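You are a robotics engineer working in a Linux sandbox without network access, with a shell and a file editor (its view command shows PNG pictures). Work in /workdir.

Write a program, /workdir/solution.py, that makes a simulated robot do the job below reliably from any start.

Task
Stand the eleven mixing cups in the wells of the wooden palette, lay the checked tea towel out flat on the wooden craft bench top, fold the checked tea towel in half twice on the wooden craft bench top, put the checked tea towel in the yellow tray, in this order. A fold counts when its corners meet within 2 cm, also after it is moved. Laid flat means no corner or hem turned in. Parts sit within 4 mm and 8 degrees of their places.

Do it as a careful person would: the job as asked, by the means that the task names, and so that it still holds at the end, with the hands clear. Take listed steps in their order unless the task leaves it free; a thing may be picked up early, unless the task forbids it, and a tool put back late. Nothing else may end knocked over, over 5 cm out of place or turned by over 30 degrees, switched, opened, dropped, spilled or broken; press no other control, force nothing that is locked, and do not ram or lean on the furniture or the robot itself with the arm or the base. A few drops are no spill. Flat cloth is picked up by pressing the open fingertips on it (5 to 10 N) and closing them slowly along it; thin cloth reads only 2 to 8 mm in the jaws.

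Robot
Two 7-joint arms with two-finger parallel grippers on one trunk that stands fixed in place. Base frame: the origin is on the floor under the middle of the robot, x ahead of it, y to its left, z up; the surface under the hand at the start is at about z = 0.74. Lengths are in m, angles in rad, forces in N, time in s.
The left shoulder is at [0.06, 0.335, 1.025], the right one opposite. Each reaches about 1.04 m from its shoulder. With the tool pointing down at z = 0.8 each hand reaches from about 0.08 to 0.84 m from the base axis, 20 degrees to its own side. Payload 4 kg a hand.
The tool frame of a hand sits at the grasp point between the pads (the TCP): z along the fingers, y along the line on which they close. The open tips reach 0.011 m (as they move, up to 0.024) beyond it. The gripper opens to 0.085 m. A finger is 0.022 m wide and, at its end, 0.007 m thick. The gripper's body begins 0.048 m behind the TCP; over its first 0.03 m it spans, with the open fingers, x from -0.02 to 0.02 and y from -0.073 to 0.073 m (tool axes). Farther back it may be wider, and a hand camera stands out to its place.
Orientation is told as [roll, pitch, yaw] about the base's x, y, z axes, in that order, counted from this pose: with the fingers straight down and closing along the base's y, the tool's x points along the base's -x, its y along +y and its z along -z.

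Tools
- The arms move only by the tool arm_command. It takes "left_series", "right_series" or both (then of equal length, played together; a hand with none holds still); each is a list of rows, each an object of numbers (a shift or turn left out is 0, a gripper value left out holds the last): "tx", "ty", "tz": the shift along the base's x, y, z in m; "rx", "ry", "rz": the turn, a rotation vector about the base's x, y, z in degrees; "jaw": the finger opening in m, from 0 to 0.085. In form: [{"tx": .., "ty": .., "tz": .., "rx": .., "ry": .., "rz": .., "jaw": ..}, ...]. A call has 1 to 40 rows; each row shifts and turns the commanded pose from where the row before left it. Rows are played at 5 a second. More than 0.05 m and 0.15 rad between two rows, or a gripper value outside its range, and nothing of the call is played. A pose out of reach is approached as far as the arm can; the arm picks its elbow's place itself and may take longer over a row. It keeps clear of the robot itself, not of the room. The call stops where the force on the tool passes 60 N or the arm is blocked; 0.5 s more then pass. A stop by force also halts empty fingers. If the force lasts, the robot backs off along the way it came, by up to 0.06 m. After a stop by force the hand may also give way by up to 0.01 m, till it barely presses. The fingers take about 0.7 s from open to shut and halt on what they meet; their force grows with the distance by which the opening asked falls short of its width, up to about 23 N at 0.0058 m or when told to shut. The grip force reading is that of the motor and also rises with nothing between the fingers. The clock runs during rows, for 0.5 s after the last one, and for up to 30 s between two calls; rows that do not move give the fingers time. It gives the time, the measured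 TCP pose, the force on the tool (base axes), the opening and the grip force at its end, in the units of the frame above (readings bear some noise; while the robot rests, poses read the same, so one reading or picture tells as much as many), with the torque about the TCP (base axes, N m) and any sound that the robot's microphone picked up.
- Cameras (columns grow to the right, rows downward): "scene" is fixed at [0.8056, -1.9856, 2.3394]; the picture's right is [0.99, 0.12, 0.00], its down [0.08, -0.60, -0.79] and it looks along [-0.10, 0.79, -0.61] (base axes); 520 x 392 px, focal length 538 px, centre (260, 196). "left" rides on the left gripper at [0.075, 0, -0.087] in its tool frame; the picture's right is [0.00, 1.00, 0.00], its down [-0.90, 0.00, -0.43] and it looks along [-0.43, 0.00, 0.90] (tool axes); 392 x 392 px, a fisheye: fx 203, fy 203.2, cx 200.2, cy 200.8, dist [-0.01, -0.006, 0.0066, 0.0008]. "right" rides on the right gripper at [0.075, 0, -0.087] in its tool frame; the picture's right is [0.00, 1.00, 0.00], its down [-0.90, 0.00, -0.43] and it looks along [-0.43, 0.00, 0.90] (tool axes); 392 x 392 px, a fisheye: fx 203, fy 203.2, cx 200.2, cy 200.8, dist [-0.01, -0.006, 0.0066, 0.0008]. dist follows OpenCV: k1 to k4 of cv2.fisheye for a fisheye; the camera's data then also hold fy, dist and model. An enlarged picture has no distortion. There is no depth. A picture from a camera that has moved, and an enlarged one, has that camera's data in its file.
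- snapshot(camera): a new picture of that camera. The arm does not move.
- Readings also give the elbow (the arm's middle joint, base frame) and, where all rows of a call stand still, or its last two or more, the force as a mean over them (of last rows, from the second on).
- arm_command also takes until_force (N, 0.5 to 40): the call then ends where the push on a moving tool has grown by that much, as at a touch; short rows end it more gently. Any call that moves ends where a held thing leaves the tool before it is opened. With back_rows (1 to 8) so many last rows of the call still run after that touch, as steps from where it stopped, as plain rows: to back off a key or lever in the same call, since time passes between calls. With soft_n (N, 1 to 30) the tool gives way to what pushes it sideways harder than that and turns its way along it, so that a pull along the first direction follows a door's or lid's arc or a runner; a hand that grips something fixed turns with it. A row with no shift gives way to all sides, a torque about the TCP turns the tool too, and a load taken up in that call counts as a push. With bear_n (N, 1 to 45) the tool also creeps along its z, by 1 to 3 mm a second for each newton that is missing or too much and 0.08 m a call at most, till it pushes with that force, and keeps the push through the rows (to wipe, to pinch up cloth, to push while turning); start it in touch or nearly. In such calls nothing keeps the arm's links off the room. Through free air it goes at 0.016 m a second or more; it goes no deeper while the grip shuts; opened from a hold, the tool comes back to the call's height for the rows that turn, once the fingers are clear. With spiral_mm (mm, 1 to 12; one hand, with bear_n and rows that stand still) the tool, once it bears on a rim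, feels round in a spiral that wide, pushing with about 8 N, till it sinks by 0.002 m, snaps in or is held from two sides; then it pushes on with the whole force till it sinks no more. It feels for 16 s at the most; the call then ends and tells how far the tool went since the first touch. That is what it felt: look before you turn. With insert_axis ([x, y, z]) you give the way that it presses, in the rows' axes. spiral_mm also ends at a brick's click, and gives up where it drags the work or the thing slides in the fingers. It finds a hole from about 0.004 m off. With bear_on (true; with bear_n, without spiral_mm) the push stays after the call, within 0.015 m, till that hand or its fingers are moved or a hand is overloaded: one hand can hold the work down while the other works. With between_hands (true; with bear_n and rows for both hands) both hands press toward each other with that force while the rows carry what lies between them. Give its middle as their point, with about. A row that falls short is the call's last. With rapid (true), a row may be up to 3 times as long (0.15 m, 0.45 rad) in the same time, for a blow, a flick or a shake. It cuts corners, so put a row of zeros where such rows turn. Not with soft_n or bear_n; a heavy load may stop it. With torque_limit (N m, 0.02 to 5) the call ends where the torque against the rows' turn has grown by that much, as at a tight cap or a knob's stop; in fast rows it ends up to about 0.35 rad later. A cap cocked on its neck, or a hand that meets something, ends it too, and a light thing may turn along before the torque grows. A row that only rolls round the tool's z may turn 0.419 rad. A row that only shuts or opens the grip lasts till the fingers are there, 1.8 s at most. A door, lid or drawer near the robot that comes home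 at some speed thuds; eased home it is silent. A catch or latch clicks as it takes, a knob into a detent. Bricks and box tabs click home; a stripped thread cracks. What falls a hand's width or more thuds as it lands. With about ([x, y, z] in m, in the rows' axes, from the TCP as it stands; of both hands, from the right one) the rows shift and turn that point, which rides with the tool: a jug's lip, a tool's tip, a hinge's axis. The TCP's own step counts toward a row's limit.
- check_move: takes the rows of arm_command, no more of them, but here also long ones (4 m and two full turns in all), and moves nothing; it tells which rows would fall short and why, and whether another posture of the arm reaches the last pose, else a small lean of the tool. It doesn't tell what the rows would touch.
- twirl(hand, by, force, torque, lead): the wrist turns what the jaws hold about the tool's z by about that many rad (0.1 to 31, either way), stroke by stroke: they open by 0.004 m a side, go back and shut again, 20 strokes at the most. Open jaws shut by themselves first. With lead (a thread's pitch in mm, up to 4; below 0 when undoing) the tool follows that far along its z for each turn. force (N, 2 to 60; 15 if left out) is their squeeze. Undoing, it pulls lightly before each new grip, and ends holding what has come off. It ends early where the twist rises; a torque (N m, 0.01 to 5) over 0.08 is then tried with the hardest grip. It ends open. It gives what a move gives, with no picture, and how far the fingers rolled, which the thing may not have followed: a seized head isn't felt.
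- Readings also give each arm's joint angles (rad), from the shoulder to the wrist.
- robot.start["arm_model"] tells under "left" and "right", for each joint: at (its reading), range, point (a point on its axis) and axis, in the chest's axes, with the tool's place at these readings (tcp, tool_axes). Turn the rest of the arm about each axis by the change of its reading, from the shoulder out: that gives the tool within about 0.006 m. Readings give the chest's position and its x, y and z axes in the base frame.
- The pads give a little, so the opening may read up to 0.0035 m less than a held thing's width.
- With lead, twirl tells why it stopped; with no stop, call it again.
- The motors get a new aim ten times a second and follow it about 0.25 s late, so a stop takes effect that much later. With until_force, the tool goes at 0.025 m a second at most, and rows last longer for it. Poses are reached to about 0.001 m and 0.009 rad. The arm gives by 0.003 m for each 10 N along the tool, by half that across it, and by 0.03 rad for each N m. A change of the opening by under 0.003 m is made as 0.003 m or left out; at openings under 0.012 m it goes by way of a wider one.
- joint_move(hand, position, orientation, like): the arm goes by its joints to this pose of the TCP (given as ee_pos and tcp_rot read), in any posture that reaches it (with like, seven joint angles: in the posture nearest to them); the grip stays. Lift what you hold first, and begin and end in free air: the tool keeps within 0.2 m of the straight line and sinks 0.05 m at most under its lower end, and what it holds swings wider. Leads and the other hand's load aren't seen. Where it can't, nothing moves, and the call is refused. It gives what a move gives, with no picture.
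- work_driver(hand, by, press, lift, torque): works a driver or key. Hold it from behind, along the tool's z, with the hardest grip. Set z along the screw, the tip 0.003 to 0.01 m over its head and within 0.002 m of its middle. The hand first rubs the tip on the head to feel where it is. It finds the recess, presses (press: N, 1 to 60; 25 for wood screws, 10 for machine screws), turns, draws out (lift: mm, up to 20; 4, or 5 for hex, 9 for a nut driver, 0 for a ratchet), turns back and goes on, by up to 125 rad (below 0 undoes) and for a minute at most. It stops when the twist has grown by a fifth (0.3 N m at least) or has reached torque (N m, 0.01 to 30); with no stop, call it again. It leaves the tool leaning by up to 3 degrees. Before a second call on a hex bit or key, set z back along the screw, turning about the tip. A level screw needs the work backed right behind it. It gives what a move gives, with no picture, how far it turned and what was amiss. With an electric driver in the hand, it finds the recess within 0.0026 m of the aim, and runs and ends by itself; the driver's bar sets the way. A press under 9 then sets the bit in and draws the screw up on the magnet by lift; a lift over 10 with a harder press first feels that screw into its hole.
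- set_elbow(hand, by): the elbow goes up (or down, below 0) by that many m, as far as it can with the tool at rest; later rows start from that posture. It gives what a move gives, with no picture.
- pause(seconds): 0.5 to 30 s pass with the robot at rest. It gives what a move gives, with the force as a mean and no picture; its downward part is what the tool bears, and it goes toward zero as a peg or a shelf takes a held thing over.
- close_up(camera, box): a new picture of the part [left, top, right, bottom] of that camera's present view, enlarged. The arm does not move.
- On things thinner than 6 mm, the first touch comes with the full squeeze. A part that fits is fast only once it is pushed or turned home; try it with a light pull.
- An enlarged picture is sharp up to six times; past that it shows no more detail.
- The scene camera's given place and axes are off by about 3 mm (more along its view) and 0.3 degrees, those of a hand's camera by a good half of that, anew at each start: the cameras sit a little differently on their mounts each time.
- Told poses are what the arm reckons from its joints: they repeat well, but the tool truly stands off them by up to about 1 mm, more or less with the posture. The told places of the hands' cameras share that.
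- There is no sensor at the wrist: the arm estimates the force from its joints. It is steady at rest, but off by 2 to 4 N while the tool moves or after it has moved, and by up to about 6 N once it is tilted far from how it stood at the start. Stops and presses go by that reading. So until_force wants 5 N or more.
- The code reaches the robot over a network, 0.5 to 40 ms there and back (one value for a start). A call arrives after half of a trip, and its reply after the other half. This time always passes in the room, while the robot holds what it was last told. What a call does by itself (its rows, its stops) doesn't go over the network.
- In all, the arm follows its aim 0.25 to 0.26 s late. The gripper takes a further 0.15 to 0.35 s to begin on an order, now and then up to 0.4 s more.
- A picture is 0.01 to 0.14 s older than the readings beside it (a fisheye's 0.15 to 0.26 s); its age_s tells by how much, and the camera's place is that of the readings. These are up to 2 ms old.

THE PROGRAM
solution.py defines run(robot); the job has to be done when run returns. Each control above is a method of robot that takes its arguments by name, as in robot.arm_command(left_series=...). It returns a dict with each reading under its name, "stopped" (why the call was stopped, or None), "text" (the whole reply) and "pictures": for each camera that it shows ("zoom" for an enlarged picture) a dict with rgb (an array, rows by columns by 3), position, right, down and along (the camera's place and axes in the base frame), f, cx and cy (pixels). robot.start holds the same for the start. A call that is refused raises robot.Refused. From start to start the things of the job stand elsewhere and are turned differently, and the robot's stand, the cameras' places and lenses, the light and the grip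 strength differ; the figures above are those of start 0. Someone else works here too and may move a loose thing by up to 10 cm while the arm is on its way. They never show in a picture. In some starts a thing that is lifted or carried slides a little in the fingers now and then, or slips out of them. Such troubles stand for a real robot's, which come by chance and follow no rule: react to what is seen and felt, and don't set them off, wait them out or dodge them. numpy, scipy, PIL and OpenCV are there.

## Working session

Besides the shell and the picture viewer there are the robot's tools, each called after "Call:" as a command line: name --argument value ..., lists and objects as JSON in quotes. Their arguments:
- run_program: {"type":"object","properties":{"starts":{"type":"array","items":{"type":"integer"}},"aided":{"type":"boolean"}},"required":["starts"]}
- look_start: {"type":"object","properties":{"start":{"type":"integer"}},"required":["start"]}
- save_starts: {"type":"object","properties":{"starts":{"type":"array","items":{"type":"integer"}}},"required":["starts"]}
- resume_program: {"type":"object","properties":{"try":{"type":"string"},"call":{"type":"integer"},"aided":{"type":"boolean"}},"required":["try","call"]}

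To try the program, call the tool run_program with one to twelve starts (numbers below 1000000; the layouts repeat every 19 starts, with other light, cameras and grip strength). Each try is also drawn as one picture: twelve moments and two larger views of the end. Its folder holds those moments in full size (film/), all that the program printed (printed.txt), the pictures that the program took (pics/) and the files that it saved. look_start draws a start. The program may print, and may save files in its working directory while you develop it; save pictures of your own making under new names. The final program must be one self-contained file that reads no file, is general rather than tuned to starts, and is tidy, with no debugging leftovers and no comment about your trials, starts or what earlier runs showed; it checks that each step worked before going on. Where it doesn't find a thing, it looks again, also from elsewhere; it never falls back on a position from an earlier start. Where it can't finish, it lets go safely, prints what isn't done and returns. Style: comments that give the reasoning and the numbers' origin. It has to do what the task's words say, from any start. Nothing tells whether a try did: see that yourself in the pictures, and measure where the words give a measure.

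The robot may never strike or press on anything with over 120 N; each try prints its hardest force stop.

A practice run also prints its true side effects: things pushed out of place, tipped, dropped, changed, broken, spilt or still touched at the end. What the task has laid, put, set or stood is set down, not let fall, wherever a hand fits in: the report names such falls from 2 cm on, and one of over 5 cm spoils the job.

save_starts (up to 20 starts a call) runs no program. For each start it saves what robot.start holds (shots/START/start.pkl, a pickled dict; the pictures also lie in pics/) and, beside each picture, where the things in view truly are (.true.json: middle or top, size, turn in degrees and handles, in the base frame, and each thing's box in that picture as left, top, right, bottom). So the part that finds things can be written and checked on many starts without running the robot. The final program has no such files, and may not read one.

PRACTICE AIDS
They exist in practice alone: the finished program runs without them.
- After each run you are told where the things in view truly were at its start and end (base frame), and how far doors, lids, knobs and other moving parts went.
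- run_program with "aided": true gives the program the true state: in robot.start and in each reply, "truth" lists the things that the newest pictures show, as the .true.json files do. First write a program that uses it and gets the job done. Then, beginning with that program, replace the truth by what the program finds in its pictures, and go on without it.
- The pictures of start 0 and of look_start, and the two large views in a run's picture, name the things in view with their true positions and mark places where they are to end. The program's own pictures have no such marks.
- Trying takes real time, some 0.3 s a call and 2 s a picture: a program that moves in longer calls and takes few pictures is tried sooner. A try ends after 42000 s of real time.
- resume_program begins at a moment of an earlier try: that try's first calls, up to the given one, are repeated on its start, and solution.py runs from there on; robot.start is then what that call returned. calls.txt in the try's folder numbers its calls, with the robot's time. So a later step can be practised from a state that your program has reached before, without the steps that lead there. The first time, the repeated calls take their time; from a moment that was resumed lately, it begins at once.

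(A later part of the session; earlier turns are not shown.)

Call:
run_program --starts '[760,761,762,763,764,765,766,767,768,769,770,771]'

```text
start 760: the program ran to its end; ended at 444 s after 367 calls; force stops 0; side effects: none; picture: runs/085_start760/film.png
truly, at the start (base frame, m): mixing cup middle [0.408, -0.211, 0.764], turned -147.0 degrees; mixing cup middle [0.354, -0.296, 0.756], turned 93.0 degrees; mixing cup middle [0.403, -0.363, 0.764], turned 1.0 degrees; mixing cup middle [0.418, -0.429, 0.764], turned -90.0 degrees; mixing cup middle [0.587, -0.161, 0.756], turned -178.0 degrees; mixing cup middle [0.474, -0.33, 0.764], turned -90.0 degrees; mixing cup middle [0.478, -0.422, 0.764], turned 21.0 degrees; mixing cup middle [0.483, -0.229, 0.764], turned 86.0 degrees; mixing cup middle [0.53, -0.297, 0.764], turned -90.0 degrees; mixing cup middle [0.53, -0.363, 0.764], turned -90.0 degrees; mixing cup middle [0.53, -0.429, 0.764], turned -90.0 degrees; checked tea towel middle [0.595, -0.036, 0.759], its own corners [[0.561, -0.076, 0.741], [0.527, 0.037, 0.741], [0.594, 0.078, 0.742], [0.683, -0.137, 0.741]], 30% lying open; wooden craft bench top top [0.745, -0.005, 0.74], turned -90.0 degrees; towel tray top [0.608, 0.261, 0.744], turned -85.0 degrees; cup board middle [0.56, -0.33, 0.748], turned -90.0 degrees; yellow tray middle [0.608, 0.261, 0.752], turned -85.0 degrees
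truly, at the end (base frame, m): mixing cup middle [0.602, -0.409, 0.769], turned -147.0 degrees; mixing cup middle [0.603, -0.253, 0.769], turned 179.0 degrees; mixing cup middle [0.602, -0.357, 0.769], turned 0.0 degrees; mixing cup middle [0.65, -0.279, 0.769], turned -90.0 degrees; mixing cup middle [0.603, -0.304, 0.769], turned 36.0 degrees; mixing cup middle [0.65, -0.33, 0.769], turned -89.0 degrees; mixing cup middle [0.651, -0.382, 0.769], turned 22.0 degrees; mixing cup middle [0.698, -0.252, 0.769], turned 86.0 degrees; mixing cup middle [0.698, -0.409, 0.769], turned -90.0 degrees; mixing cup middle [0.699, -0.356, 0.769], turned -90.0 degrees; mixing cup middle [0.698, -0.304, 0.769], turned -90.0 degrees; checked tea towel middle [0.799, 0.165, 0.758], its own corners [[0.838, 0.046, 0.741], [0.692, 0.119, 0.742], [0.757, 0.15, 0.741], [0.885, 0.196, 0.741]], 23% lying open; wooden craft bench top top [0.745, -0.005, 0.74], turned -90.0 degrees; towel tray top [0.608, 0.265, 0.744], turned -85.0 degrees; cup board middle [0.56, -0.33, 0.748], turned -90.0 degrees; wooden palette middle [0.65, -0.33, 0.758], turned -90.0 degrees
Trying again, because stopped in row 16 (right hand): the held thing left the tool; the commanded pose is now the measured one.
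Trying again, because the right hand cannot reach [0.78 0.22 1.17].
Trying again, because the right hand cannot reach [0.78 0.22 1.17].
Trying again, because the right hand cannot reach [0.78 0.22 1.17].
Trying again, because the right hand cannot reach [0.78 0.22 1.17].
Trying again, because the right hand cannot reach [0.78 0.22 1.17].
Trying again, because the right hand cannot reach [0.78 0.22 1.17].
Trying again, because the right hand cannot reach [0.78 0.22 1.17].
Trying again, because the right hand cannot reach [0.78 0.22 1.17].
Trying again, because the right hand cannot reach [0.78 0.22 1.17].
Trying again, because the right hand cannot reach [0.78 0.22 1.17].
Trying again, because the right hand cannot reach [0.78 0.22 1.17].
Trying again, because the right hand cannot reach [0.78 0.22 1.17].
Trying again, because the right hand cannot reach [0.78 0.22 1.17].
Trying again, because the right hand cannot reach [0.78 0.22 1.17].
Trying again, because the right hand cannot reach [0.78 0.22 1.17].
Trying again, because the right hand cannot reach [0.78 0.22 1.17].
Trying again, because the right hand cannot reach [0.78 0.22 1.17].
Leaving the towel, because the towel does not lie flat.
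Done: stand the cups in the wells.
NOT done: lay the towel out flat.
NOT done: fold the towel twice.
NOT done: put the towel in the tray.

start 761: the program ran to its end; ended at 2984 s after 1932 calls; force stops 0; side effects: none; picture: runs/085_start761/film.png
truly, at the start (base frame, m): mixing cup middle [0.463, -0.306, 0.764], turned 117.0 degrees; mixing cup middle [0.418, -0.397, 0.764], turned -90.0 degrees; mixing cup middle [0.418, -0.463, 0.764], turned -90.0 degrees; mixing cup middle [0.416, -0.52, 0.764], turned 84.0 degrees; mixing cup middle [0.608, -0.579, 0.758], turned -169.0 degrees; mixing cup middle [0.474, -0.43, 0.764], turned -90.0 degrees; mixing cup middle [0.474, -0.496, 0.764], turned -90.0 degrees; mixing cup middle [0.355, -0.315, 0.756], turned -91.0 degrees; mixing cup middle [0.53, -0.397, 0.764], turned -90.0 degrees; mixing cup middle [0.53, -0.463, 0.764], turned -90.0 degrees; mixing cup middle [0.53, -0.529, 0.764], turned -90.0 degrees; checked tea towel middle [0.646, -0.134, 0.757], its own corners [[0.622, -0.179, 0.741], [0.564, -0.06, 0.741], [0.603, -0.065, 0.759], [0.772, -0.184, 0.741]], 29% lying open; wooden craft bench top top [0.745, -0.105, 0.74], turned -90.0 degrees; towel tray top [0.544, 0.139, 0.744], turned -90.0 degrees; yellow tray middle [0.544, 0.139, 0.752], turned -90.0 degrees; cup board middle [0.56, -0.43, 0.748], turned -90.0 degrees
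truly, at the end (base frame, m): mixing cup middle [0.651, -0.43, 0.769], turned 117.0 degrees; mixing cup middle [0.603, -0.508, 0.769], turned -90.0 degrees; mixing cup middle [0.65, -0.378, 0.769], turned -120.0 degrees; mixing cup middle [0.602, -0.456, 0.769], turned 83.0 degrees; mixing cup middle [0.602, -0.404, 0.769], turned -175.0 degrees; mixing cup middle [0.65, -0.482, 0.769], turned -90.0 degrees; mixing cup middle [0.699, -0.351, 0.769], turned -90.0 degrees; mixing cup middle [0.602, -0.352, 0.769], turned -1.0 degrees; mixing cup middle [0.698, -0.508, 0.769], turned -90.0 degrees; mixing cup middle [0.698, -0.403, 0.769], turned -90.0 degrees; mixing cup middle [0.697, -0.456, 0.769], turned -90.0 degrees; checked tea towel middle [0.555, 0.136, 0.749], its own corners [[0.657, 0.082, 0.756], [0.653, 0.075, 0.75], [0.653, 0.067, 0.752], [0.65, 0.071, 0.745]], 26% lying open; wooden craft bench top top [0.745, -0.105, 0.74], turned -90.0 degrees; towel tray top [0.546, 0.142, 0.744], turned -90.0 degrees; cup board middle [0.56, -0.43, 0.748], turned -90.0 degrees; wooden palette middle [0.65, -0.43, 0.758], turned -90.0 degrees
Trying again, because the right hand holds no cloth.
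Trying again, because the corners of the folded towel do not meet.
Trying again, because the right hand holds no cloth.
Trying again, because the right hand holds no cloth.
Trying again, because the right hand holds no cloth.
Trying again, because the right hand holds no cloth.
Trying again, because the right hand holds no cloth.
Trying again, because right hand out of reach, approached as far as the arm can: row 3 (row 3: joint 6 at its end (1 is at the shoulder); short by 0.004 m and 0.0 rad).
Trying again, because the left hand holds no cloth.
Done: stand the cups in the wells.
NOT done: lay the towel out flat.
Done: fold the towel twice.
Done: put the towel in the tray.

start 762: the program ran to its end; ended at 939 s after 698 calls; force stops 0; side effects: none; picture: runs/085_start762/film.png
truly, at the start (base frame, m): mixing cup middle [0.368, -0.381, 0.764], turned -90.0 degrees; mixing cup middle [0.368, -0.447, 0.764], turned -90.0 degrees; mixing cup middle [0.336, -0.522, 0.764], turned 130.0 degrees; mixing cup middle [0.368, -0.579, 0.764], turned -90.0 degrees; mixing cup middle [0.424, -0.414, 0.764], turned -90.0 degrees; mixing cup middle [0.424, -0.48, 0.764], turned -90.0 degrees; mixing cup middle [0.424, -0.546, 0.764], turned -90.0 degrees; mixing cup middle [0.427, -0.349, 0.764], turned -12.0 degrees; mixing cup middle [0.48, -0.447, 0.764], turned -90.0 degrees; mixing cup middle [0.48, -0.513, 0.764], turned -90.0 degrees; mixing cup middle [0.474, -0.596, 0.764], turned -4.0 degrees; checked tea towel middle [0.599, -0.192, 0.761], its own corners [[0.572, -0.221, 0.741], [0.534, -0.131, 0.776], [0.591, -0.073, 0.741], [0.679, -0.295, 0.741]], 28% lying open; wooden craft bench top top [0.695, -0.155, 0.74], turned -90.0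 degrees; towel tray top [0.519, 0.185, 0.744], turned -82.0 degrees; cup board middle [0.51, -0.48, 0.748], turned -90.0 degrees; wooden palette middle [0.6, -0.48, 0.758], turned -90.0 degrees
truly, at the end (base frame, m): mixing cup middle [0.551, -0.557, 0.769], turned -90.0 degrees; mixing cup middle [0.552, -0.506, 0.769], turned -90.0 degrees; mixing cup middle [0.552, -0.402, 0.769], turned 130.0 degrees; mixing cup middle [0.552, -0.454, 0.769], turned -90.0 degrees; mixing cup middle [0.6, -0.532, 0.769], turned -90.0 degrees; mixing cup middle [0.601, -0.48, 0.769], turned -90.0 degrees; mixing cup middle [0.6, -0.429, 0.769], turned -90.0 degrees; mixing cup middle [0.649, -0.402, 0.769], turned -12.0 degrees; mixing cup middle [0.648, -0.559, 0.769], turned -90.0 degrees; mixing cup middle [0.648, -0.506, 0.769], turned -90.0 degrees; mixing cup middle [0.648, -0.455, 0.769], turned -3.0 degrees; checked tea towel middle [0.534, 0.186, 0.748], its own corners [[0.64, 0.139, 0.751], [0.636, 0.139, 0.749], [0.641, 0.139, 0.755], [0.641, 0.135, 0.755]], 26% lying open; wooden craft bench top top [0.695, -0.155, 0.74], turned -90.0 degrees; towel tray top [0.519, 0.186, 0.744], turned -82.0 degrees; cup board middle [0.51, -0.48, 0.748], turned -90.0 degrees; wooden palette middle [0.6, -0.48, 0.758], turned -90.0 degrees
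Trying again, because the right hand holds no cloth.
Trying again, because the corners of the first fold do not meet.
Done: stand the cups in the wells.
Done: lay the towel out flat.
Done: fold the towel twice.
Done: put the towel in the tray.

start 763: the program ran to its end; ended at 1053 s after 759 calls; force stops 0; side effects: none; picture: runs/085_start763/film.png
truly, at the start (base frame, m): mixing cup middle [0.558, -0.28, 0.758], turned 146.0 degrees; mixing cup middle [0.418, -0.397, 0.764], turned -90.0 degrees; mixing cup middle [0.418, -0.463, 0.764], turned -90.0 degrees; mixing cup middle [0.396, -0.524, 0.764], turned -11.0 degrees; mixing cup middle [0.482, -0.3, 0.764], turned -10.0 degrees; mixing cup middle [0.474, -0.43, 0.764], turned -90.0 degrees; mixing cup middle [0.474, -0.496, 0.764], turned -90.0 degrees; mixing cup middle [0.47, -0.55, 0.764], turned 97.0 degrees; mixing cup middle [0.53, -0.397, 0.764], turned -90.0 degrees; mixing cup middle [0.53, -0.463, 0.764], turned -90.0 degrees; mixing cup middle [0.53, -0.529, 0.764], turned -90.0 degrees; checked tea towel middle [0.65, -0.147, 0.76], its own corners [[0.618, -0.178, 0.741], [0.562, -0.067, 0.756], [0.619, -0.065, 0.742], [0.757, -0.226, 0.741]], 31% lying open; towel tray top [0.588, 0.241, 0.744], turned -85.0 degrees; cup board middle [0.56, -0.43, 0.748], turned -90.0 degrees; wooden palette middle [0.65, -0.43, 0.758], turned -90.0 degrees; yellow tray middle [0.588, 0.241, 0.752], turned -85.0 degrees
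truly, at the end (base frame, m): mixing cup middle [0.603, -0.352, 0.769], turned 144.0 degrees; mixing cup middle [0.603, -0.508, 0.769], turned -90.0 degrees; mixing cup middle [0.603, -0.456, 0.769], turned -90.0 degrees; mixing cup middle [0.602, -0.404, 0.769], turned -11.0 degrees; mixing cup middle [0.699, -0.352, 0.769], turned 35.0 degrees; mixing cup middle [0.651, -0.482, 0.769], turned -95.0 degrees; mixing cup middle [0.651, -0.43, 0.769], turned -44.0 degrees; mixing cup middle [0.649, -0.378, 0.769], turned 99.0 degrees; mixing cup middle [0.699, -0.509, 0.769], turned -85.0 degrees; mixing cup middle [0.699, -0.456, 0.769], turned -42.0 degrees; mixing cup middle [0.698, -0.406, 0.769], turned -90.0 degrees; checked tea towel middle [0.604, 0.243, 0.748], its own corners [[0.707, 0.185, 0.75], [0.708, 0.184, 0.748], [0.705, 0.189, 0.746], [0.704, 0.193, 0.745]], 26% lying open; wooden craft bench top top [0.745, -0.105, 0.74], turned -90.0 degrees; towel tray top [0.59, 0.245, 0.744], turned -85.0 degrees; cup board middle [0.56, -0.431, 0.748], turned -90.0 degrees; wooden palette middle [0.65, -0.431, 0.758], turned -90.0 degrees
Trying again, because a cup did not go into its well.
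Trying again, because a cup did not go into its well.
Trying again, because the corners of the first fold do not meet.
Trying again, because the left hand holds no cloth.
Done: stand the cups in the wells.
Done: lay the towel out flat.
Done: fold the towel twice.
Done: put the towel in the tray.

start 764: the program ran to its end; ended at 3045 s after 2117 calls; force stops 0; side effects: none; picture: runs/085_start764/film.png
truly, at the start (base frame, m): mixing cup middle [0.355, -0.293, 0.756], turned 95.0 degrees; mixing cup middle [0.45, -0.326, 0.764], turned -92.0 degrees; mixing cup middle [0.407, -0.406, 0.764], turned 35.0 degrees; mixing cup middle [0.393, -0.484, 0.764], turned -5.0 degrees; mixing cup middle [0.472, -0.266, 0.764], turned -44.0 degrees; mixing cup middle [0.478, -0.398, 0.764], turned 11.0 degrees; mixing cup middle [0.471, -0.491, 0.764], turned 134.0 degrees; mixing cup middle [0.53, -0.281, 0.764], turned -90.0 degrees; mixing cup middle [0.53, -0.347, 0.764], turned -90.0 degrees; mixing cup middle [0.53, -0.413, 0.764], turned -90.0 degrees; mixing cup middle [0.53, -0.479, 0.764], turned -90.0 degrees; checked tea towel middle [0.58, -0.103, 0.755], its own corners [[0.546, -0.114, 0.741], [0.549, 0.009, 0.742], [0.574, -0.009, 0.766], [0.675, -0.221, 0.741]], 31% lying open; wooden craft bench top top [0.745, -0.055, 0.74], turned -90.0 degrees; towel tray top [0.562, 0.213, 0.744], turned -103.0 degrees; yellow tray middle [0.562, 0.213, 0.752], turned -103.0 degrees; cup board middle [0.56, -0.38, 0.748], turned -90.0 degrees
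truly, at the end (base frame, m): mixing cup middle [0.602, -0.3, 0.769], turned -180.0 degrees; mixing cup middle [0.602, -0.457, 0.769], turned -92.0 degrees; mixing cup middle [0.603, -0.405, 0.769], turned 36.0 degrees; mixing cup middle [0.602, -0.352, 0.769], turned -5.0 degrees; mixing cup middle [0.651, -0.378, 0.769], turned -43.0 degrees; mixing cup middle [0.648, -0.432, 0.769], turned 10.0 degrees; mixing cup middle [0.649, -0.327, 0.769], turned 134.0 degrees; mixing cup middle [0.698, -0.353, 0.769], turned -90.0 degrees; mixing cup middle [0.698, -0.405, 0.769], turned -90.0 degrees; mixing cup middle [0.697, -0.457, 0.769], turned -90.0 degrees; mixing cup middle [0.698, -0.301, 0.769], turned -90.0 degrees; checked tea towel middle [0.611, -0.027, 0.746], its own corners [[0.695, 0.158, 0.742], [0.741, -0.197, 0.75], [0.479, -0.221, 0.742], [0.489, 0.101, 0.753]], 74% lying open; wooden craft bench top top [0.745, -0.055, 0.74], turned -90.0 degrees; towel tray top [0.562, 0.215, 0.744], turned -103.0 degrees; cup board middle [0.56, -0.38, 0.748], turned -90.0 degrees; wooden palette middle [0.65, -0.38, 0.758], turned -90.0 degrees
Trying again, because the right hand holds no cloth.
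Trying again, because the corners of the first fold do not meet.
Trying again, because the corners of the folded towel do not meet.
Trying again, because stopped in row 10 (right hand): the held thing left the tool; the commanded pose is now the measured one.
Leaving the towel, because the towel does not lie flat.
Done: stand the cups in the wells.
NOT done: lay the towel out flat.
NOT done: fold the towel twice.
NOT done: put the towel in the tray.

start 765: the program ran to its end; ended at 946 s after 666 calls; force stops 0; side effects: none; picture: runs/085_start765/film.png
truly, at the start (base frame, m): mixing cup middle [0.368, -0.331, 0.764], turned -90.0 degrees; mixing cup middle [0.368, -0.397, 0.764], turned -90.0 degrees; mixing cup middle [0.336, -0.478, 0.764], turned -91.0 degrees; mixing cup middle [0.368, -0.529, 0.764], turned -90.0 degrees; mixing cup middle [0.422, -0.309, 0.764], turned -26.0 degrees; mixing cup middle [0.428, -0.379, 0.764], turned -16.0 degrees; mixing cup middle [0.416, -0.549, 0.764], turned 102.0 degrees; mixing cup middle [0.48, -0.331, 0.764], turned -90.0 degrees; mixing cup middle [0.48, -0.397, 0.764], turned -90.0 degrees; mixing cup middle [0.417, -0.488, 0.764], turned 96.0 degrees; mixing cup middle [0.48, -0.529, 0.764], turned -90.0 degrees; checked tea towel middle [0.54, -0.084, 0.758], its own corners [[0.523, -0.113, 0.741], [0.479, 0.004, 0.741], [0.54, 0.028, 0.741], [0.642, -0.193, 0.741]], 28% lying open; wooden craft bench top top [0.695, -0.105, 0.74], turned -90.0 degrees; towel tray top [0.502, 0.22, 0.744], turned -77.0 degrees; cup board middle [0.51, -0.43, 0.748], turned -90.0 degrees; wooden palette middle [0.6, -0.43, 0.758], turned -90.0 degrees
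truly, at the end (base frame, m): mixing cup middle [0.552, -0.456, 0.769], turned -90.0 degrees; mixing cup middle [0.552, -0.508, 0.769], turned -90.0 degrees; mixing cup middle [0.552, -0.353, 0.769], turned -91.0 degrees; mixing cup middle [0.552, -0.404, 0.769], turned -90.0 degrees; mixing cup middle [0.6, -0.482, 0.769], turned -32.0 degrees; mixing cup middle [0.649, -0.353, 0.769], turned -16.0 degrees; mixing cup middle [0.601, -0.378, 0.769], turned 102.0 degrees; mixing cup middle [0.648, -0.404, 0.769], turned -90.0 degrees; mixing cup middle [0.649, -0.508, 0.769], turned -90.0 degrees; mixing cup middle [0.601, -0.43, 0.769], turned 96.0 degrees; mixing cup middle [0.649, -0.456, 0.769], turned -90.0 degrees; checked tea towel middle [0.505, 0.221, 0.749], its own corners [[0.617, 0.179, 0.746], [0.611, 0.177, 0.745], [0.612, 0.19, 0.758], [0.615, 0.179, 0.748]], 26% lying open; wooden craft bench top top [0.695, -0.105, 0.74], turned -90.0 degrees; towel tray top [0.502, 0.222, 0.744], turned -77.0 degrees; cup board middle [0.51, -0.43, 0.748], turned -90.0 degrees; wooden palette middle [0.6, -0.43, 0.758], turned -90.0 degrees
Trying again, because the right hand holds no cloth.
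Trying again, because the right hand holds no cloth.
Done: stand the cups in the wells.
Done: lay the towel out flat.
Done: fold the towel twice.
Done: put the towel in the tray.

start 766: the program ran to its end; ended at 654 s after 497 calls; force stops 0; side effects: none; picture: runs/085_start766/film.png
truly, at the start (base frame, m): mixing cup middle [0.37, -0.241, 0.758], turned -164.0 degrees; mixing cup middle [0.418, -0.297, 0.764], turned -90.0 degrees; mixing cup middle [0.429, -0.344, 0.764], turned -93.0 degrees; mixing cup middle [0.418, -0.429, 0.764], turned -90.0 degrees; mixing cup middle [0.476, -0.244, 0.764], turned -93.0 degrees; mixing cup middle [0.474, -0.33, 0.764], turned -90.0 degrees; mixing cup middle [0.474, -0.396, 0.764], turned -90.0 degrees; mixing cup middle [0.459, -0.493, 0.756], turned 177.0 degrees; mixing cup middle [0.53, -0.297, 0.764], turned -90.0 degrees; mixing cup middle [0.53, -0.363, 0.764], turned -90.0 degrees; mixing cup middle [0.53, -0.429, 0.764], turned -90.0 degrees; checked tea towel middle [0.577, -0.058, 0.756], its own corners [[0.531, -0.104, 0.741], [0.517, 0.024, 0.741], [0.614, 0.052, 0.741], [0.62, -0.138, 0.741]], 29% lying open; wooden craft bench top top [0.745, -0.005, 0.74], turned -90.0 degrees; towel tray top [0.552, 0.279, 0.744], turned -86.0 degrees; cup board middle [0.56, -0.33, 0.748], turned -90.0 degrees; yellow tray middle [0.552, 0.279, 0.752], turned -86.0 degrees
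truly, at the end (base frame, m): mixing cup middle [0.603, -0.251, 0.769], turned 106.0 degrees; mixing cup middle [0.602, -0.355, 0.769], turned -90.0 degrees; mixing cup middle [0.65, -0.277, 0.769], turned -90.0 degrees; mixing cup middle [0.601, -0.407, 0.769], turned -90.0 degrees; mixing cup middle [0.697, -0.252, 0.769], turned -94.0 degrees; mixing cup middle [0.65, -0.33, 0.769], turned -80.0 degrees; mixing cup middle [0.65, -0.381, 0.769], turned -90.0 degrees; mixing cup middle [0.602, -0.303, 0.769], turned -145.0 degrees; mixing cup middle [0.698, -0.304, 0.769], turned -91.0 degrees; mixing cup middle [0.698, -0.407, 0.769], turned -90.0 degrees; mixing cup middle [0.697, -0.356, 0.769], turned -90.0 degrees; checked tea towel middle [0.562, 0.279, 0.748], its own corners [[0.663, 0.22, 0.749], [0.661, 0.214, 0.748], [0.662, 0.215, 0.747], [0.654, 0.216, 0.745]], 26% lying open; wooden craft bench top top [0.745, -0.005, 0.74], turned -90.0 degrees; towel tray top [0.556, 0.282, 0.744], turned -86.0 degrees; cup board middle [0.56, -0.33, 0.748], turned -90.0 degrees; wooden palette middle [0.65, -0.33, 0.758], turned -90.0 degrees
Trying again, because the hand holds no cup.
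Done: stand the cups in the wells.
Done: lay the towel out flat.
Done: fold the towel twice.
Done: put the towel in the tray.

start 767: the program ran to its end; ended at 3035 s after 1949 calls; force stops 0; side effects: none; picture: runs/085_start767/film.png
truly, at the start (base frame, m): mixing cup middle [0.345, -0.265, 0.756], turned -15.0 degrees; mixing cup middle [0.306, -0.384, 0.756], turned -84.0 degrees; mixing cup middle [0.302, -0.48, 0.756], turned 67.0 degrees; mixing cup middle [0.345, -0.532, 0.764], turned -67.0 degrees; mixing cup middle [0.447, -0.341, 0.764], turned -95.0 degrees; mixing cup middle [0.402, -0.417, 0.764], turned 132.0 degrees; mixing cup middle [0.424, -0.496, 0.764], turned -90.0 degrees; mixing cup middle [0.473, -0.281, 0.758], turned -147.0 degrees; mixing cup middle [0.48, -0.397, 0.764], turned -90.0 degrees; mixing cup middle [0.48, -0.463, 0.764], turned -90.0 degrees; mixing cup middle [0.48, -0.529, 0.764], turned -90.0 degrees; checked tea towel middle [0.537, -0.111, 0.758], its own corners [[0.526, -0.122, 0.741], [0.477, -0.033, 0.741], [0.52, -0.011, 0.749], [0.627, -0.194, 0.741]], 30% lying open; wooden craft bench top top [0.695, -0.105, 0.74], turned -90.0 degrees; towel tray top [0.548, 0.223, 0.744], turned -116.0 degrees; yellow tray middle [0.548, 0.223, 0.752], turned -116.0 degrees; cup board middle [0.51, -0.43, 0.748], turned -90.0 degrees
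truly, at the end (base frame, m): mixing cup middle [0.553, -0.456, 0.769], turned 101.0 degrees; mixing cup middle [0.552, -0.404, 0.769], turned 72.0 degrees; mixing cup middle [0.552, -0.352, 0.769], turned 102.0 degrees; mixing cup middle [0.601, -0.377, 0.769], turned -67.0 degrees; mixing cup middle [0.647, -0.351, 0.769], turned -94.0 degrees; mixing cup middle [0.601, -0.429, 0.769], turned 133.0 degrees; mixing cup middle [0.6, -0.482, 0.769], turned -90.0 degrees; mixing cup middle [0.553, -0.508, 0.769], turned 46.0 degrees; mixing cup middle [0.649, -0.508, 0.769], turned -91.0 degrees; mixing cup middle [0.648, -0.455, 0.769], turned -90.0 degrees; mixing cup middle [0.649, -0.403, 0.769], turned -90.0 degrees; checked tea towel middle [0.453, -0.001, 0.748], its own corners [[0.542, 0.068, 0.759], [0.593, -0.148, 0.757], [0.341, -0.181, 0.745], [0.333, 0.184, 0.743]], 72% lying open; wooden craft bench top top [0.695, -0.105, 0.74], turned -90.0 degrees; towel tray top [0.548, 0.226, 0.744], turned -116.0 degrees; cup board middle [0.51, -0.43, 0.748], turned -90.0 degrees; wooden palette middle [0.6, -0.43, 0.758], turned -90.0 degrees
Trying again, because stopped in row 13 (left hand): the held thing left the tool; the commanded pose is now the measured one.
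Trying again, because left hand out of reach, approached as far as the arm can: row 4 (row 4: joint 6 at its end (1 is at the shoulder); short by 0.013 m and 0.017 rad).
Trying again, because stopped in row 15 (right hand): the held thing left the tool; the commanded pose is now the measured one.
Trying again, because right hand out of reach, approached as far as the arm can: row 4 (row 4: joint 6 at its end (1 is at the shoulder); short by 0.016 m and 0.0 rad).
Trying again, because the corners of the folded towel do not meet.
Trying again, because the corners of the folded towel do not meet.
Trying again, because the corners of the folded towel do not meet.
Trying again, because stopped in row 14 (left hand): the held thing left the tool; the commanded pose is now the measured one.
Trying again, because left hand out of reach, approached as far as the arm can: row 4 (row 4: joint 6 at its end (1 is at the shoulder); short by 0.014 m and 0.0 rad).
Leaving the towel, because the towel does not lie flat.
Done: stand the cups in the wells.
NOT done: lay the towel out flat.
NOT done: fold the towel twice.
NOT done: put the towel in the tray.

start 768: the program ran to its end; ended at 1181 s after 825 calls; force stops 0; side effects: none; picture: runs/085_start768/film.png
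truly, at the start (base frame, m): mixing cup middle [0.413, -0.396, 0.764], turned -87.0 degrees; mixing cup middle [0.418, -0.447, 0.764], turned -90.0 degrees; mixing cup middle [0.418, -0.513, 0.764], turned -90.0 degrees; mixing cup middle [0.418, -0.579, 0.764], turned -90.0 degrees; mixing cup middle [0.474, -0.414, 0.764], turned -90.0 degrees; mixing cup middle [0.474, -0.48, 0.764], turned -90.0 degrees; mixing cup middle [0.474, -0.546, 0.764], turned -90.0 degrees; mixing cup middle [0.539, -0.359, 0.764], turned 171.0 degrees; mixing cup middle [0.534, -0.467, 0.764], turned -54.0 degrees; mixing cup middle [0.469, -0.598, 0.764], turned -20.0 degrees; mixing cup middle [0.53, -0.579, 0.764], turned -90.0 degrees; checked tea towel middle [0.652, -0.197, 0.759], its own corners [[0.615, -0.238, 0.741], [0.587, -0.115, 0.741], [0.631, -0.101, 0.741], [0.739, -0.264, 0.741]], 32% lying open; wooden craft bench top top [0.745, -0.155, 0.74], turned -90.0 degrees; towel tray top [0.614, 0.079, 0.744], turned -119.0 degrees; yellow tray middle [0.614, 0.079, 0.752], turned -119.0 degrees; cup board middle [0.56, -0.48, 0.748], turned -90.0 degrees
truly, at the end (base frame, m): mixing cup middle [0.603, -0.402, 0.769], turned -87.0 degrees; mixing cup middle [0.603, -0.454, 0.769], turned -45.0 degrees; mixing cup middle [0.603, -0.506, 0.769], turned -90.0 degrees; mixing cup middle [0.603, -0.558, 0.769], turned -90.0 degrees; mixing cup middle [0.65, -0.532, 0.769], turned -90.0 degrees; mixing cup middle [0.649, -0.48, 0.769], turned -89.0 degrees; mixing cup middle [0.699, -0.402, 0.769], turned -135.0 degrees; mixing cup middle [0.698, -0.558, 0.769], turned 171.0 degrees; mixing cup middle [0.698, -0.507, 0.769], turned -54.0 degrees; mixing cup middle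 [0.651, -0.428, 0.769], turned -20.0 degrees; mixing cup middle [0.698, -0.454, 0.769], turned -90.0 degrees; checked tea towel middle [0.619, 0.075, 0.749], its own corners [[0.658, -0.031, 0.745], [0.658, -0.034, 0.751], [0.659, -0.039, 0.753], [0.65, -0.03, 0.76]], 26% lying open; wooden craft bench top top [0.745, -0.155, 0.74], turned -90.0 degrees; towel tray top [0.615, 0.08, 0.744], turned -119.0 degrees; cup board middle [0.56, -0.48, 0.748], turned -90.0 degrees; wooden palette middle [0.65, -0.48, 0.758], turned -90.0 degrees
Trying again, because the right hand holds no cloth.
Trying again, because the left hand holds no cloth.
Done: stand the cups in the wells.
Done: lay the towel out flat.
Done: fold the towel twice.
Done: put the towel in the tray.

start 769: the program ran to its end; ended at 2122 s after 1434 calls; force stops 0; side effects: none; picture: runs/085_start769/film.png
truly, at the start (base frame, m): mixing cup middle [0.318, -0.331, 0.764], turned -90.0 degrees; mixing cup middle [0.318, -0.397, 0.764], turned -90.0 degrees; mixing cup middle [0.255, -0.47, 0.756], turned -90.0 degrees; mixing cup middle [0.318, -0.529, 0.764], turned -90.0 degrees; mixing cup middle [0.374, -0.324, 0.764], turned 180.0 degrees; mixing cup middle [0.441, -0.506, 0.764], turned 73.0 degrees; mixing cup middle [0.374, -0.496, 0.764], turned -90.0 degrees; mixing cup middle [0.43, -0.296, 0.764], turned 91.0 degrees; mixing cup middle [0.43, -0.397, 0.764], turned -90.0 degrees; mixing cup middle [0.42, -0.45, 0.764], turned -179.0 degrees; mixing cup middle [0.389, -0.548, 0.764], turned 99.0 degrees; checked tea towel middle [0.537, -0.16, 0.757], its own corners [[0.498, -0.223, 0.741], [0.468, -0.08, 0.741], [0.525, -0.077, 0.741], [0.665, -0.236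, 0.741]], 32% lying open; wooden craft bench top top [0.645, -0.105, 0.74], turned -90.0 degrees; towel tray top [0.43, 0.187, 0.744], turned -87.0 degrees; yellow tray middle [0.43, 0.187, 0.752], turned -87.0 degrees; cup board middle [0.46, -0.43, 0.748], turned -90.0 degrees
truly, at the end (base frame, m): mixing cup middle [0.503, -0.508, 0.769], turned -90.0 degrees; mixing cup middle [0.502, -0.455, 0.769], turned -90.0 degrees; mixing cup middle [0.502, -0.352, 0.769], turned -36.0 degrees; mixing cup middle [0.502, -0.404, 0.769], turned -86.0 degrees; mixing cup middle [0.55, -0.429, 0.769], turned 180.0 degrees; mixing cup middle [0.599, -0.507, 0.769], turned 72.0 degrees; mixing cup middle [0.55, -0.377, 0.769], turned -90.0 degrees; mixing cup middle [0.599, -0.456, 0.769], turned 91.0 degrees; mixing cup middle [0.598, -0.404, 0.769], turned -120.0 degrees; mixing cup middle [0.599, -0.352, 0.769], turned -179.0 degrees; mixing cup middle [0.55, -0.481, 0.769], turned 129.0 degrees; checked tea towel middle [0.446, 0.185, 0.749], its own corners [[0.533, 0.11, 0.746], [0.535, 0.108, 0.747], [0.532, 0.105, 0.755], [0.526, 0.111, 0.762]], 25% lying open; wooden craft bench top top [0.645, -0.105, 0.74], turned -90.0 degrees; towel tray top [0.43, 0.189, 0.744], turned -87.0 degrees; cup board middle [0.46, -0.43, 0.748], turned -90.0 degrees; wooden palette middle [0.55, -0.43, 0.758], turned -90.0 degrees
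Trying again, because the corners of the first fold do not meet.
Trying again, because the corners of the folded towel do not meet.
Trying again, because the right hand holds no cloth.
Trying again, because stopped in row 2 (left hand): the held thing left the tool; the commanded pose is now the measured one.
Trying again, because the corners of the folded towel do not meet.
Trying again, because the corners of the folded towel do not meet.
Trying again, because the left hand holds no cloth.
Done: stand the cups in the wells.
Done: lay the towel out flat.
Done: fold the towel twice.
Done: put the towel in the tray.

start 770: the program ran to its end; ended at 679 s after 522 calls; force stops 0; side effects: none; picture: runs/085_start770/film.png
truly, at the start (base frame, m): mixing cup middle [0.418, -0.381, 0.764], turned -90.0 degrees; mixing cup middle [0.418, -0.447, 0.764], turned -90.0 degrees; mixing cup middle [0.418, -0.513, 0.764], turned -90.0 degrees; mixing cup middle [0.418, -0.579, 0.764], turned -90.0 degrees; mixing cup middle [0.478, -0.315, 0.756], turned -177.0 degrees; mixing cup middle [0.474, -0.48, 0.764], turned -90.0 degrees; mixing cup middle [0.474, -0.546, 0.764], turned -90.0 degrees; mixing cup middle [0.53, -0.381, 0.764], turned -90.0 degrees; mixing cup middle [0.53, -0.447, 0.764], turned -90.0 degrees; mixing cup middle [0.478, -0.423, 0.764], turned 105.0 degrees; mixing cup middle [0.53, -0.579, 0.764], turned -90.0 degrees; checked tea towel middle [0.652, -0.183, 0.757], its own corners [[0.614, -0.223, 0.741], [0.572, -0.101, 0.753], [0.622, -0.093, 0.741], [0.783, -0.215, 0.741]], 32% lying open; towel tray top [0.548, 0.173, 0.744], turned -84.0 degrees; cup board middle [0.56, -0.48, 0.748], turned -90.0 degrees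; yellow tray middle [0.548, 0.173, 0.752], turned -84.0 degrees; wooden palette middle [0.65, -0.48, 0.758], turned -90.0 degrees
truly, at the end (base frame, m): mixing cup middle [0.603, -0.454, 0.769], turned -90.0 degrees; mixing cup middle [0.603, -0.558, 0.769], turned -90.0 degrees; mixing cup middle [0.603, -0.506, 0.769], turned -90.0 degrees; mixing cup middle [0.65, -0.428, 0.769], turned -90.0 degrees; mixing cup middle [0.603, -0.403, 0.769], turned 51.0 degrees; mixing cup middle [0.65, -0.48, 0.769], turned -90.0 degrees; mixing cup middle [0.651, -0.532, 0.769], turned -90.0 degrees; mixing cup middle [0.699, -0.454, 0.769], turned -90.0 degrees; mixing cup middle [0.698, -0.558, 0.769], turned -90.0 degrees; mixing cup middle [0.699, -0.402, 0.769], turned 74.0 degrees; mixing cup middle [0.698, -0.506, 0.769], turned -90.0 degrees; checked tea towel middle [0.565, 0.169, 0.749], its own corners [[0.653, 0.101, 0.745], [0.66, 0.1, 0.747], [0.658, 0.095, 0.747], [0.658, 0.1, 0.752]], 25% lying open; wooden craft bench top top [0.745, -0.155, 0.74], turned -90.0 degrees; towel tray top [0.551, 0.175, 0.744], turned -84.0 degrees; cup board middle [0.56, -0.48, 0.748], turned -90.0 degrees; wooden palette middle [0.65, -0.48, 0.758], turned -90.0 degrees
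Trying again, because stopped in row 6 (right hand): the held thing left the tool; the commanded pose is now the measured one.
Done: stand the cups in the wells.
Done: lay the towel out flat.
Done: fold the towel twice.
Done: put the towel in the tray.

start 771: the program ran to its end; ended at 702 s after 719 calls; force stops 1, the hardest at 79 N; side effects: none; picture: runs/085_start771/film.png
truly, at the start (base frame, m): mixing cup middle [0.368, -0.381, 0.764], turned -90.0 degrees; mixing cup middle [0.304, -0.443, 0.756], turned -91.0 degrees; mixing cup middle [0.372, -0.501, 0.764], turned 5.0 degrees; mixing cup middle [0.368, -0.579, 0.764], turned -90.0 degrees; mixing cup middle [0.424, -0.414, 0.764], turned -90.0 degrees; mixing cup middle [0.424, -0.48, 0.764], turned -90.0 degrees; mixing cup middle [0.424, -0.546, 0.764], turned -90.0 degrees; mixing cup middle [0.421, -0.363, 0.764], turned -1.0 degrees; mixing cup middle [0.48, -0.447, 0.764], turned -90.0 degrees; mixing cup middle [0.48, -0.513, 0.764], turned -90.0 degrees; mixing cup middle [0.48, -0.579, 0.764], turned -90.0 degrees; checked tea towel middle [0.561, -0.141, 0.757], its own corners [[0.527, -0.194, 0.745], [0.498, -0.046, 0.741], [0.529, -0.031, 0.758], [0.681, -0.23, 0.741]], 31% lying open; wooden craft bench top top [0.695, -0.155, 0.74], turned -90.0 degrees; towel tray top [0.507, 0.115, 0.744], turned -62.0 degrees; yellow tray middle [0.507, 0.115, 0.752], turned -62.0 degrees; cup board middle [0.51, -0.48, 0.748], turned -90.0 degrees
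truly, at the end (base frame, m): mixing cup middle [0.552, -0.453, 0.769], turned -90.0 degrees; mixing cup middle [0.304, -0.443, 0.756], turned -91.0 degrees; mixing cup middle [0.552, -0.558, 0.769], turned 4.0 degrees; mixing cup middle [0.552, -0.505, 0.769], turned -90.0 degrees; mixing cup middle [0.65, -0.402, 0.769], turned -43.0 degrees; mixing cup middle [0.649, -0.453, 0.769], turned -90.0 degrees; mixing cup middle [0.6, -0.532, 0.769], turned -39.0 degrees; mixing cup middle [0.6, -0.428, 0.769], turned 0.0 degrees; mixing cup middle [0.649, -0.558, 0.769], turned -90.0 degrees; mixing cup middle [0.649, -0.505, 0.769], turned -89.0 degrees; mixing cup middle [0.601, -0.479, 0.769], turned -180.0 degrees; checked tea towel middle [0.561, -0.141, 0.757], its own corners [[0.527, -0.194, 0.745], [0.498, -0.046, 0.741], [0.529, -0.031, 0.758], [0.681, -0.23, 0.741]], 31% lying open; wooden craft bench top top [0.695, -0.155, 0.74], turned -90.0 degrees; towel tray top [0.507, 0.115, 0.744], turned -62.0 degrees; cup board middle [0.51, -0.48, 0.748], turned -90.0 degrees; wooden palette middle [0.601, -0.48, 0.758], turned -90.0 degrees
Trying again, because stopped in row 6 (right hand): the force on the tool passed its limit at 79 N (the readings are from after the stop); the commanded pose is now the measured one.
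Trying again, because a cup is out of reach.
Trying again, because a cup is out of reach.
Trying again, because a cup is out of reach.
Trying again, because a cup is out of reach.
Trying again, because a cup is out of reach.
Trying again, because a cup is out of reach.
Trying again, because a cup is out of reach.
Trying again, because a cup is out of reach.
Trying again, because a cup is out of reach.
Trying again, because a cup is out of reach.
Trying again, because a cup is out of reach.
Trying again, because a cup is out of reach.
Trying again, because a cup is out of reach.
Trying again, because a cup is out of reach.
Stopping, because only 10 cups are seen in their wells.
NOT done: stand the cups in the wells.
NOT done: lay the towel out flat.
NOT done: fold the towel twice.
NOT done: put the towel in the tray.
```

```bash
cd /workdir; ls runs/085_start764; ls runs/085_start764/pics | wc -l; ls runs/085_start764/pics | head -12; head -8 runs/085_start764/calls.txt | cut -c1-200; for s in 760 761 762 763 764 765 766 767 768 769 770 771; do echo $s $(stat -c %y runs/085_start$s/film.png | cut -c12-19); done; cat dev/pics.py
```

```text
calls.txt
film
film.png
pics
printed.txt
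solution.py
1358
000_left.json
000_left.png
000_right.json
000_right.png
000_scene.json
000_scene.png
004_right.json
004_right.png
008_left.json
008_left.png
012_right.json
012_right.png
1 7.8 s joint_move
2 9.0 s pause
3 9.0 s snapshot
4 16.6 s joint_move
5 17.8 s pause
6 17.8 s snapshot
7 18.5 s arm_command
8 19.3 s arm_command
760 00:00:00
761 00:00:00
762 00:00:00
763 00:00:00
764 00:00:00
765 00:00:00
766 00:00:00
767 00:00:00
768 00:00:00
769 00:00:00
770 00:00:00
771 00:00:00
# python3 dev/pics.py RUN scale start:call[-call] ...   -> view/m.jpg
import sys,glob,re,os
run,scale=sys.argv[1:3]; F=[]
for a in sys.argv[3:]:
    s,c=a.split(':'); lo,hi=(list(map(int,c.split('-')))*2)[:2]
    F+=[f for f in sorted(glob.glob(f'/workdir/runs/{run}_start{s}/v*.jpg')) if lo<=int(re.findall(r'_(\d+)\.jpg',f)[0])<=hi]
os.system(f'python3 /workdir/dev/flow.py {scale} '+' '.join(F))
```

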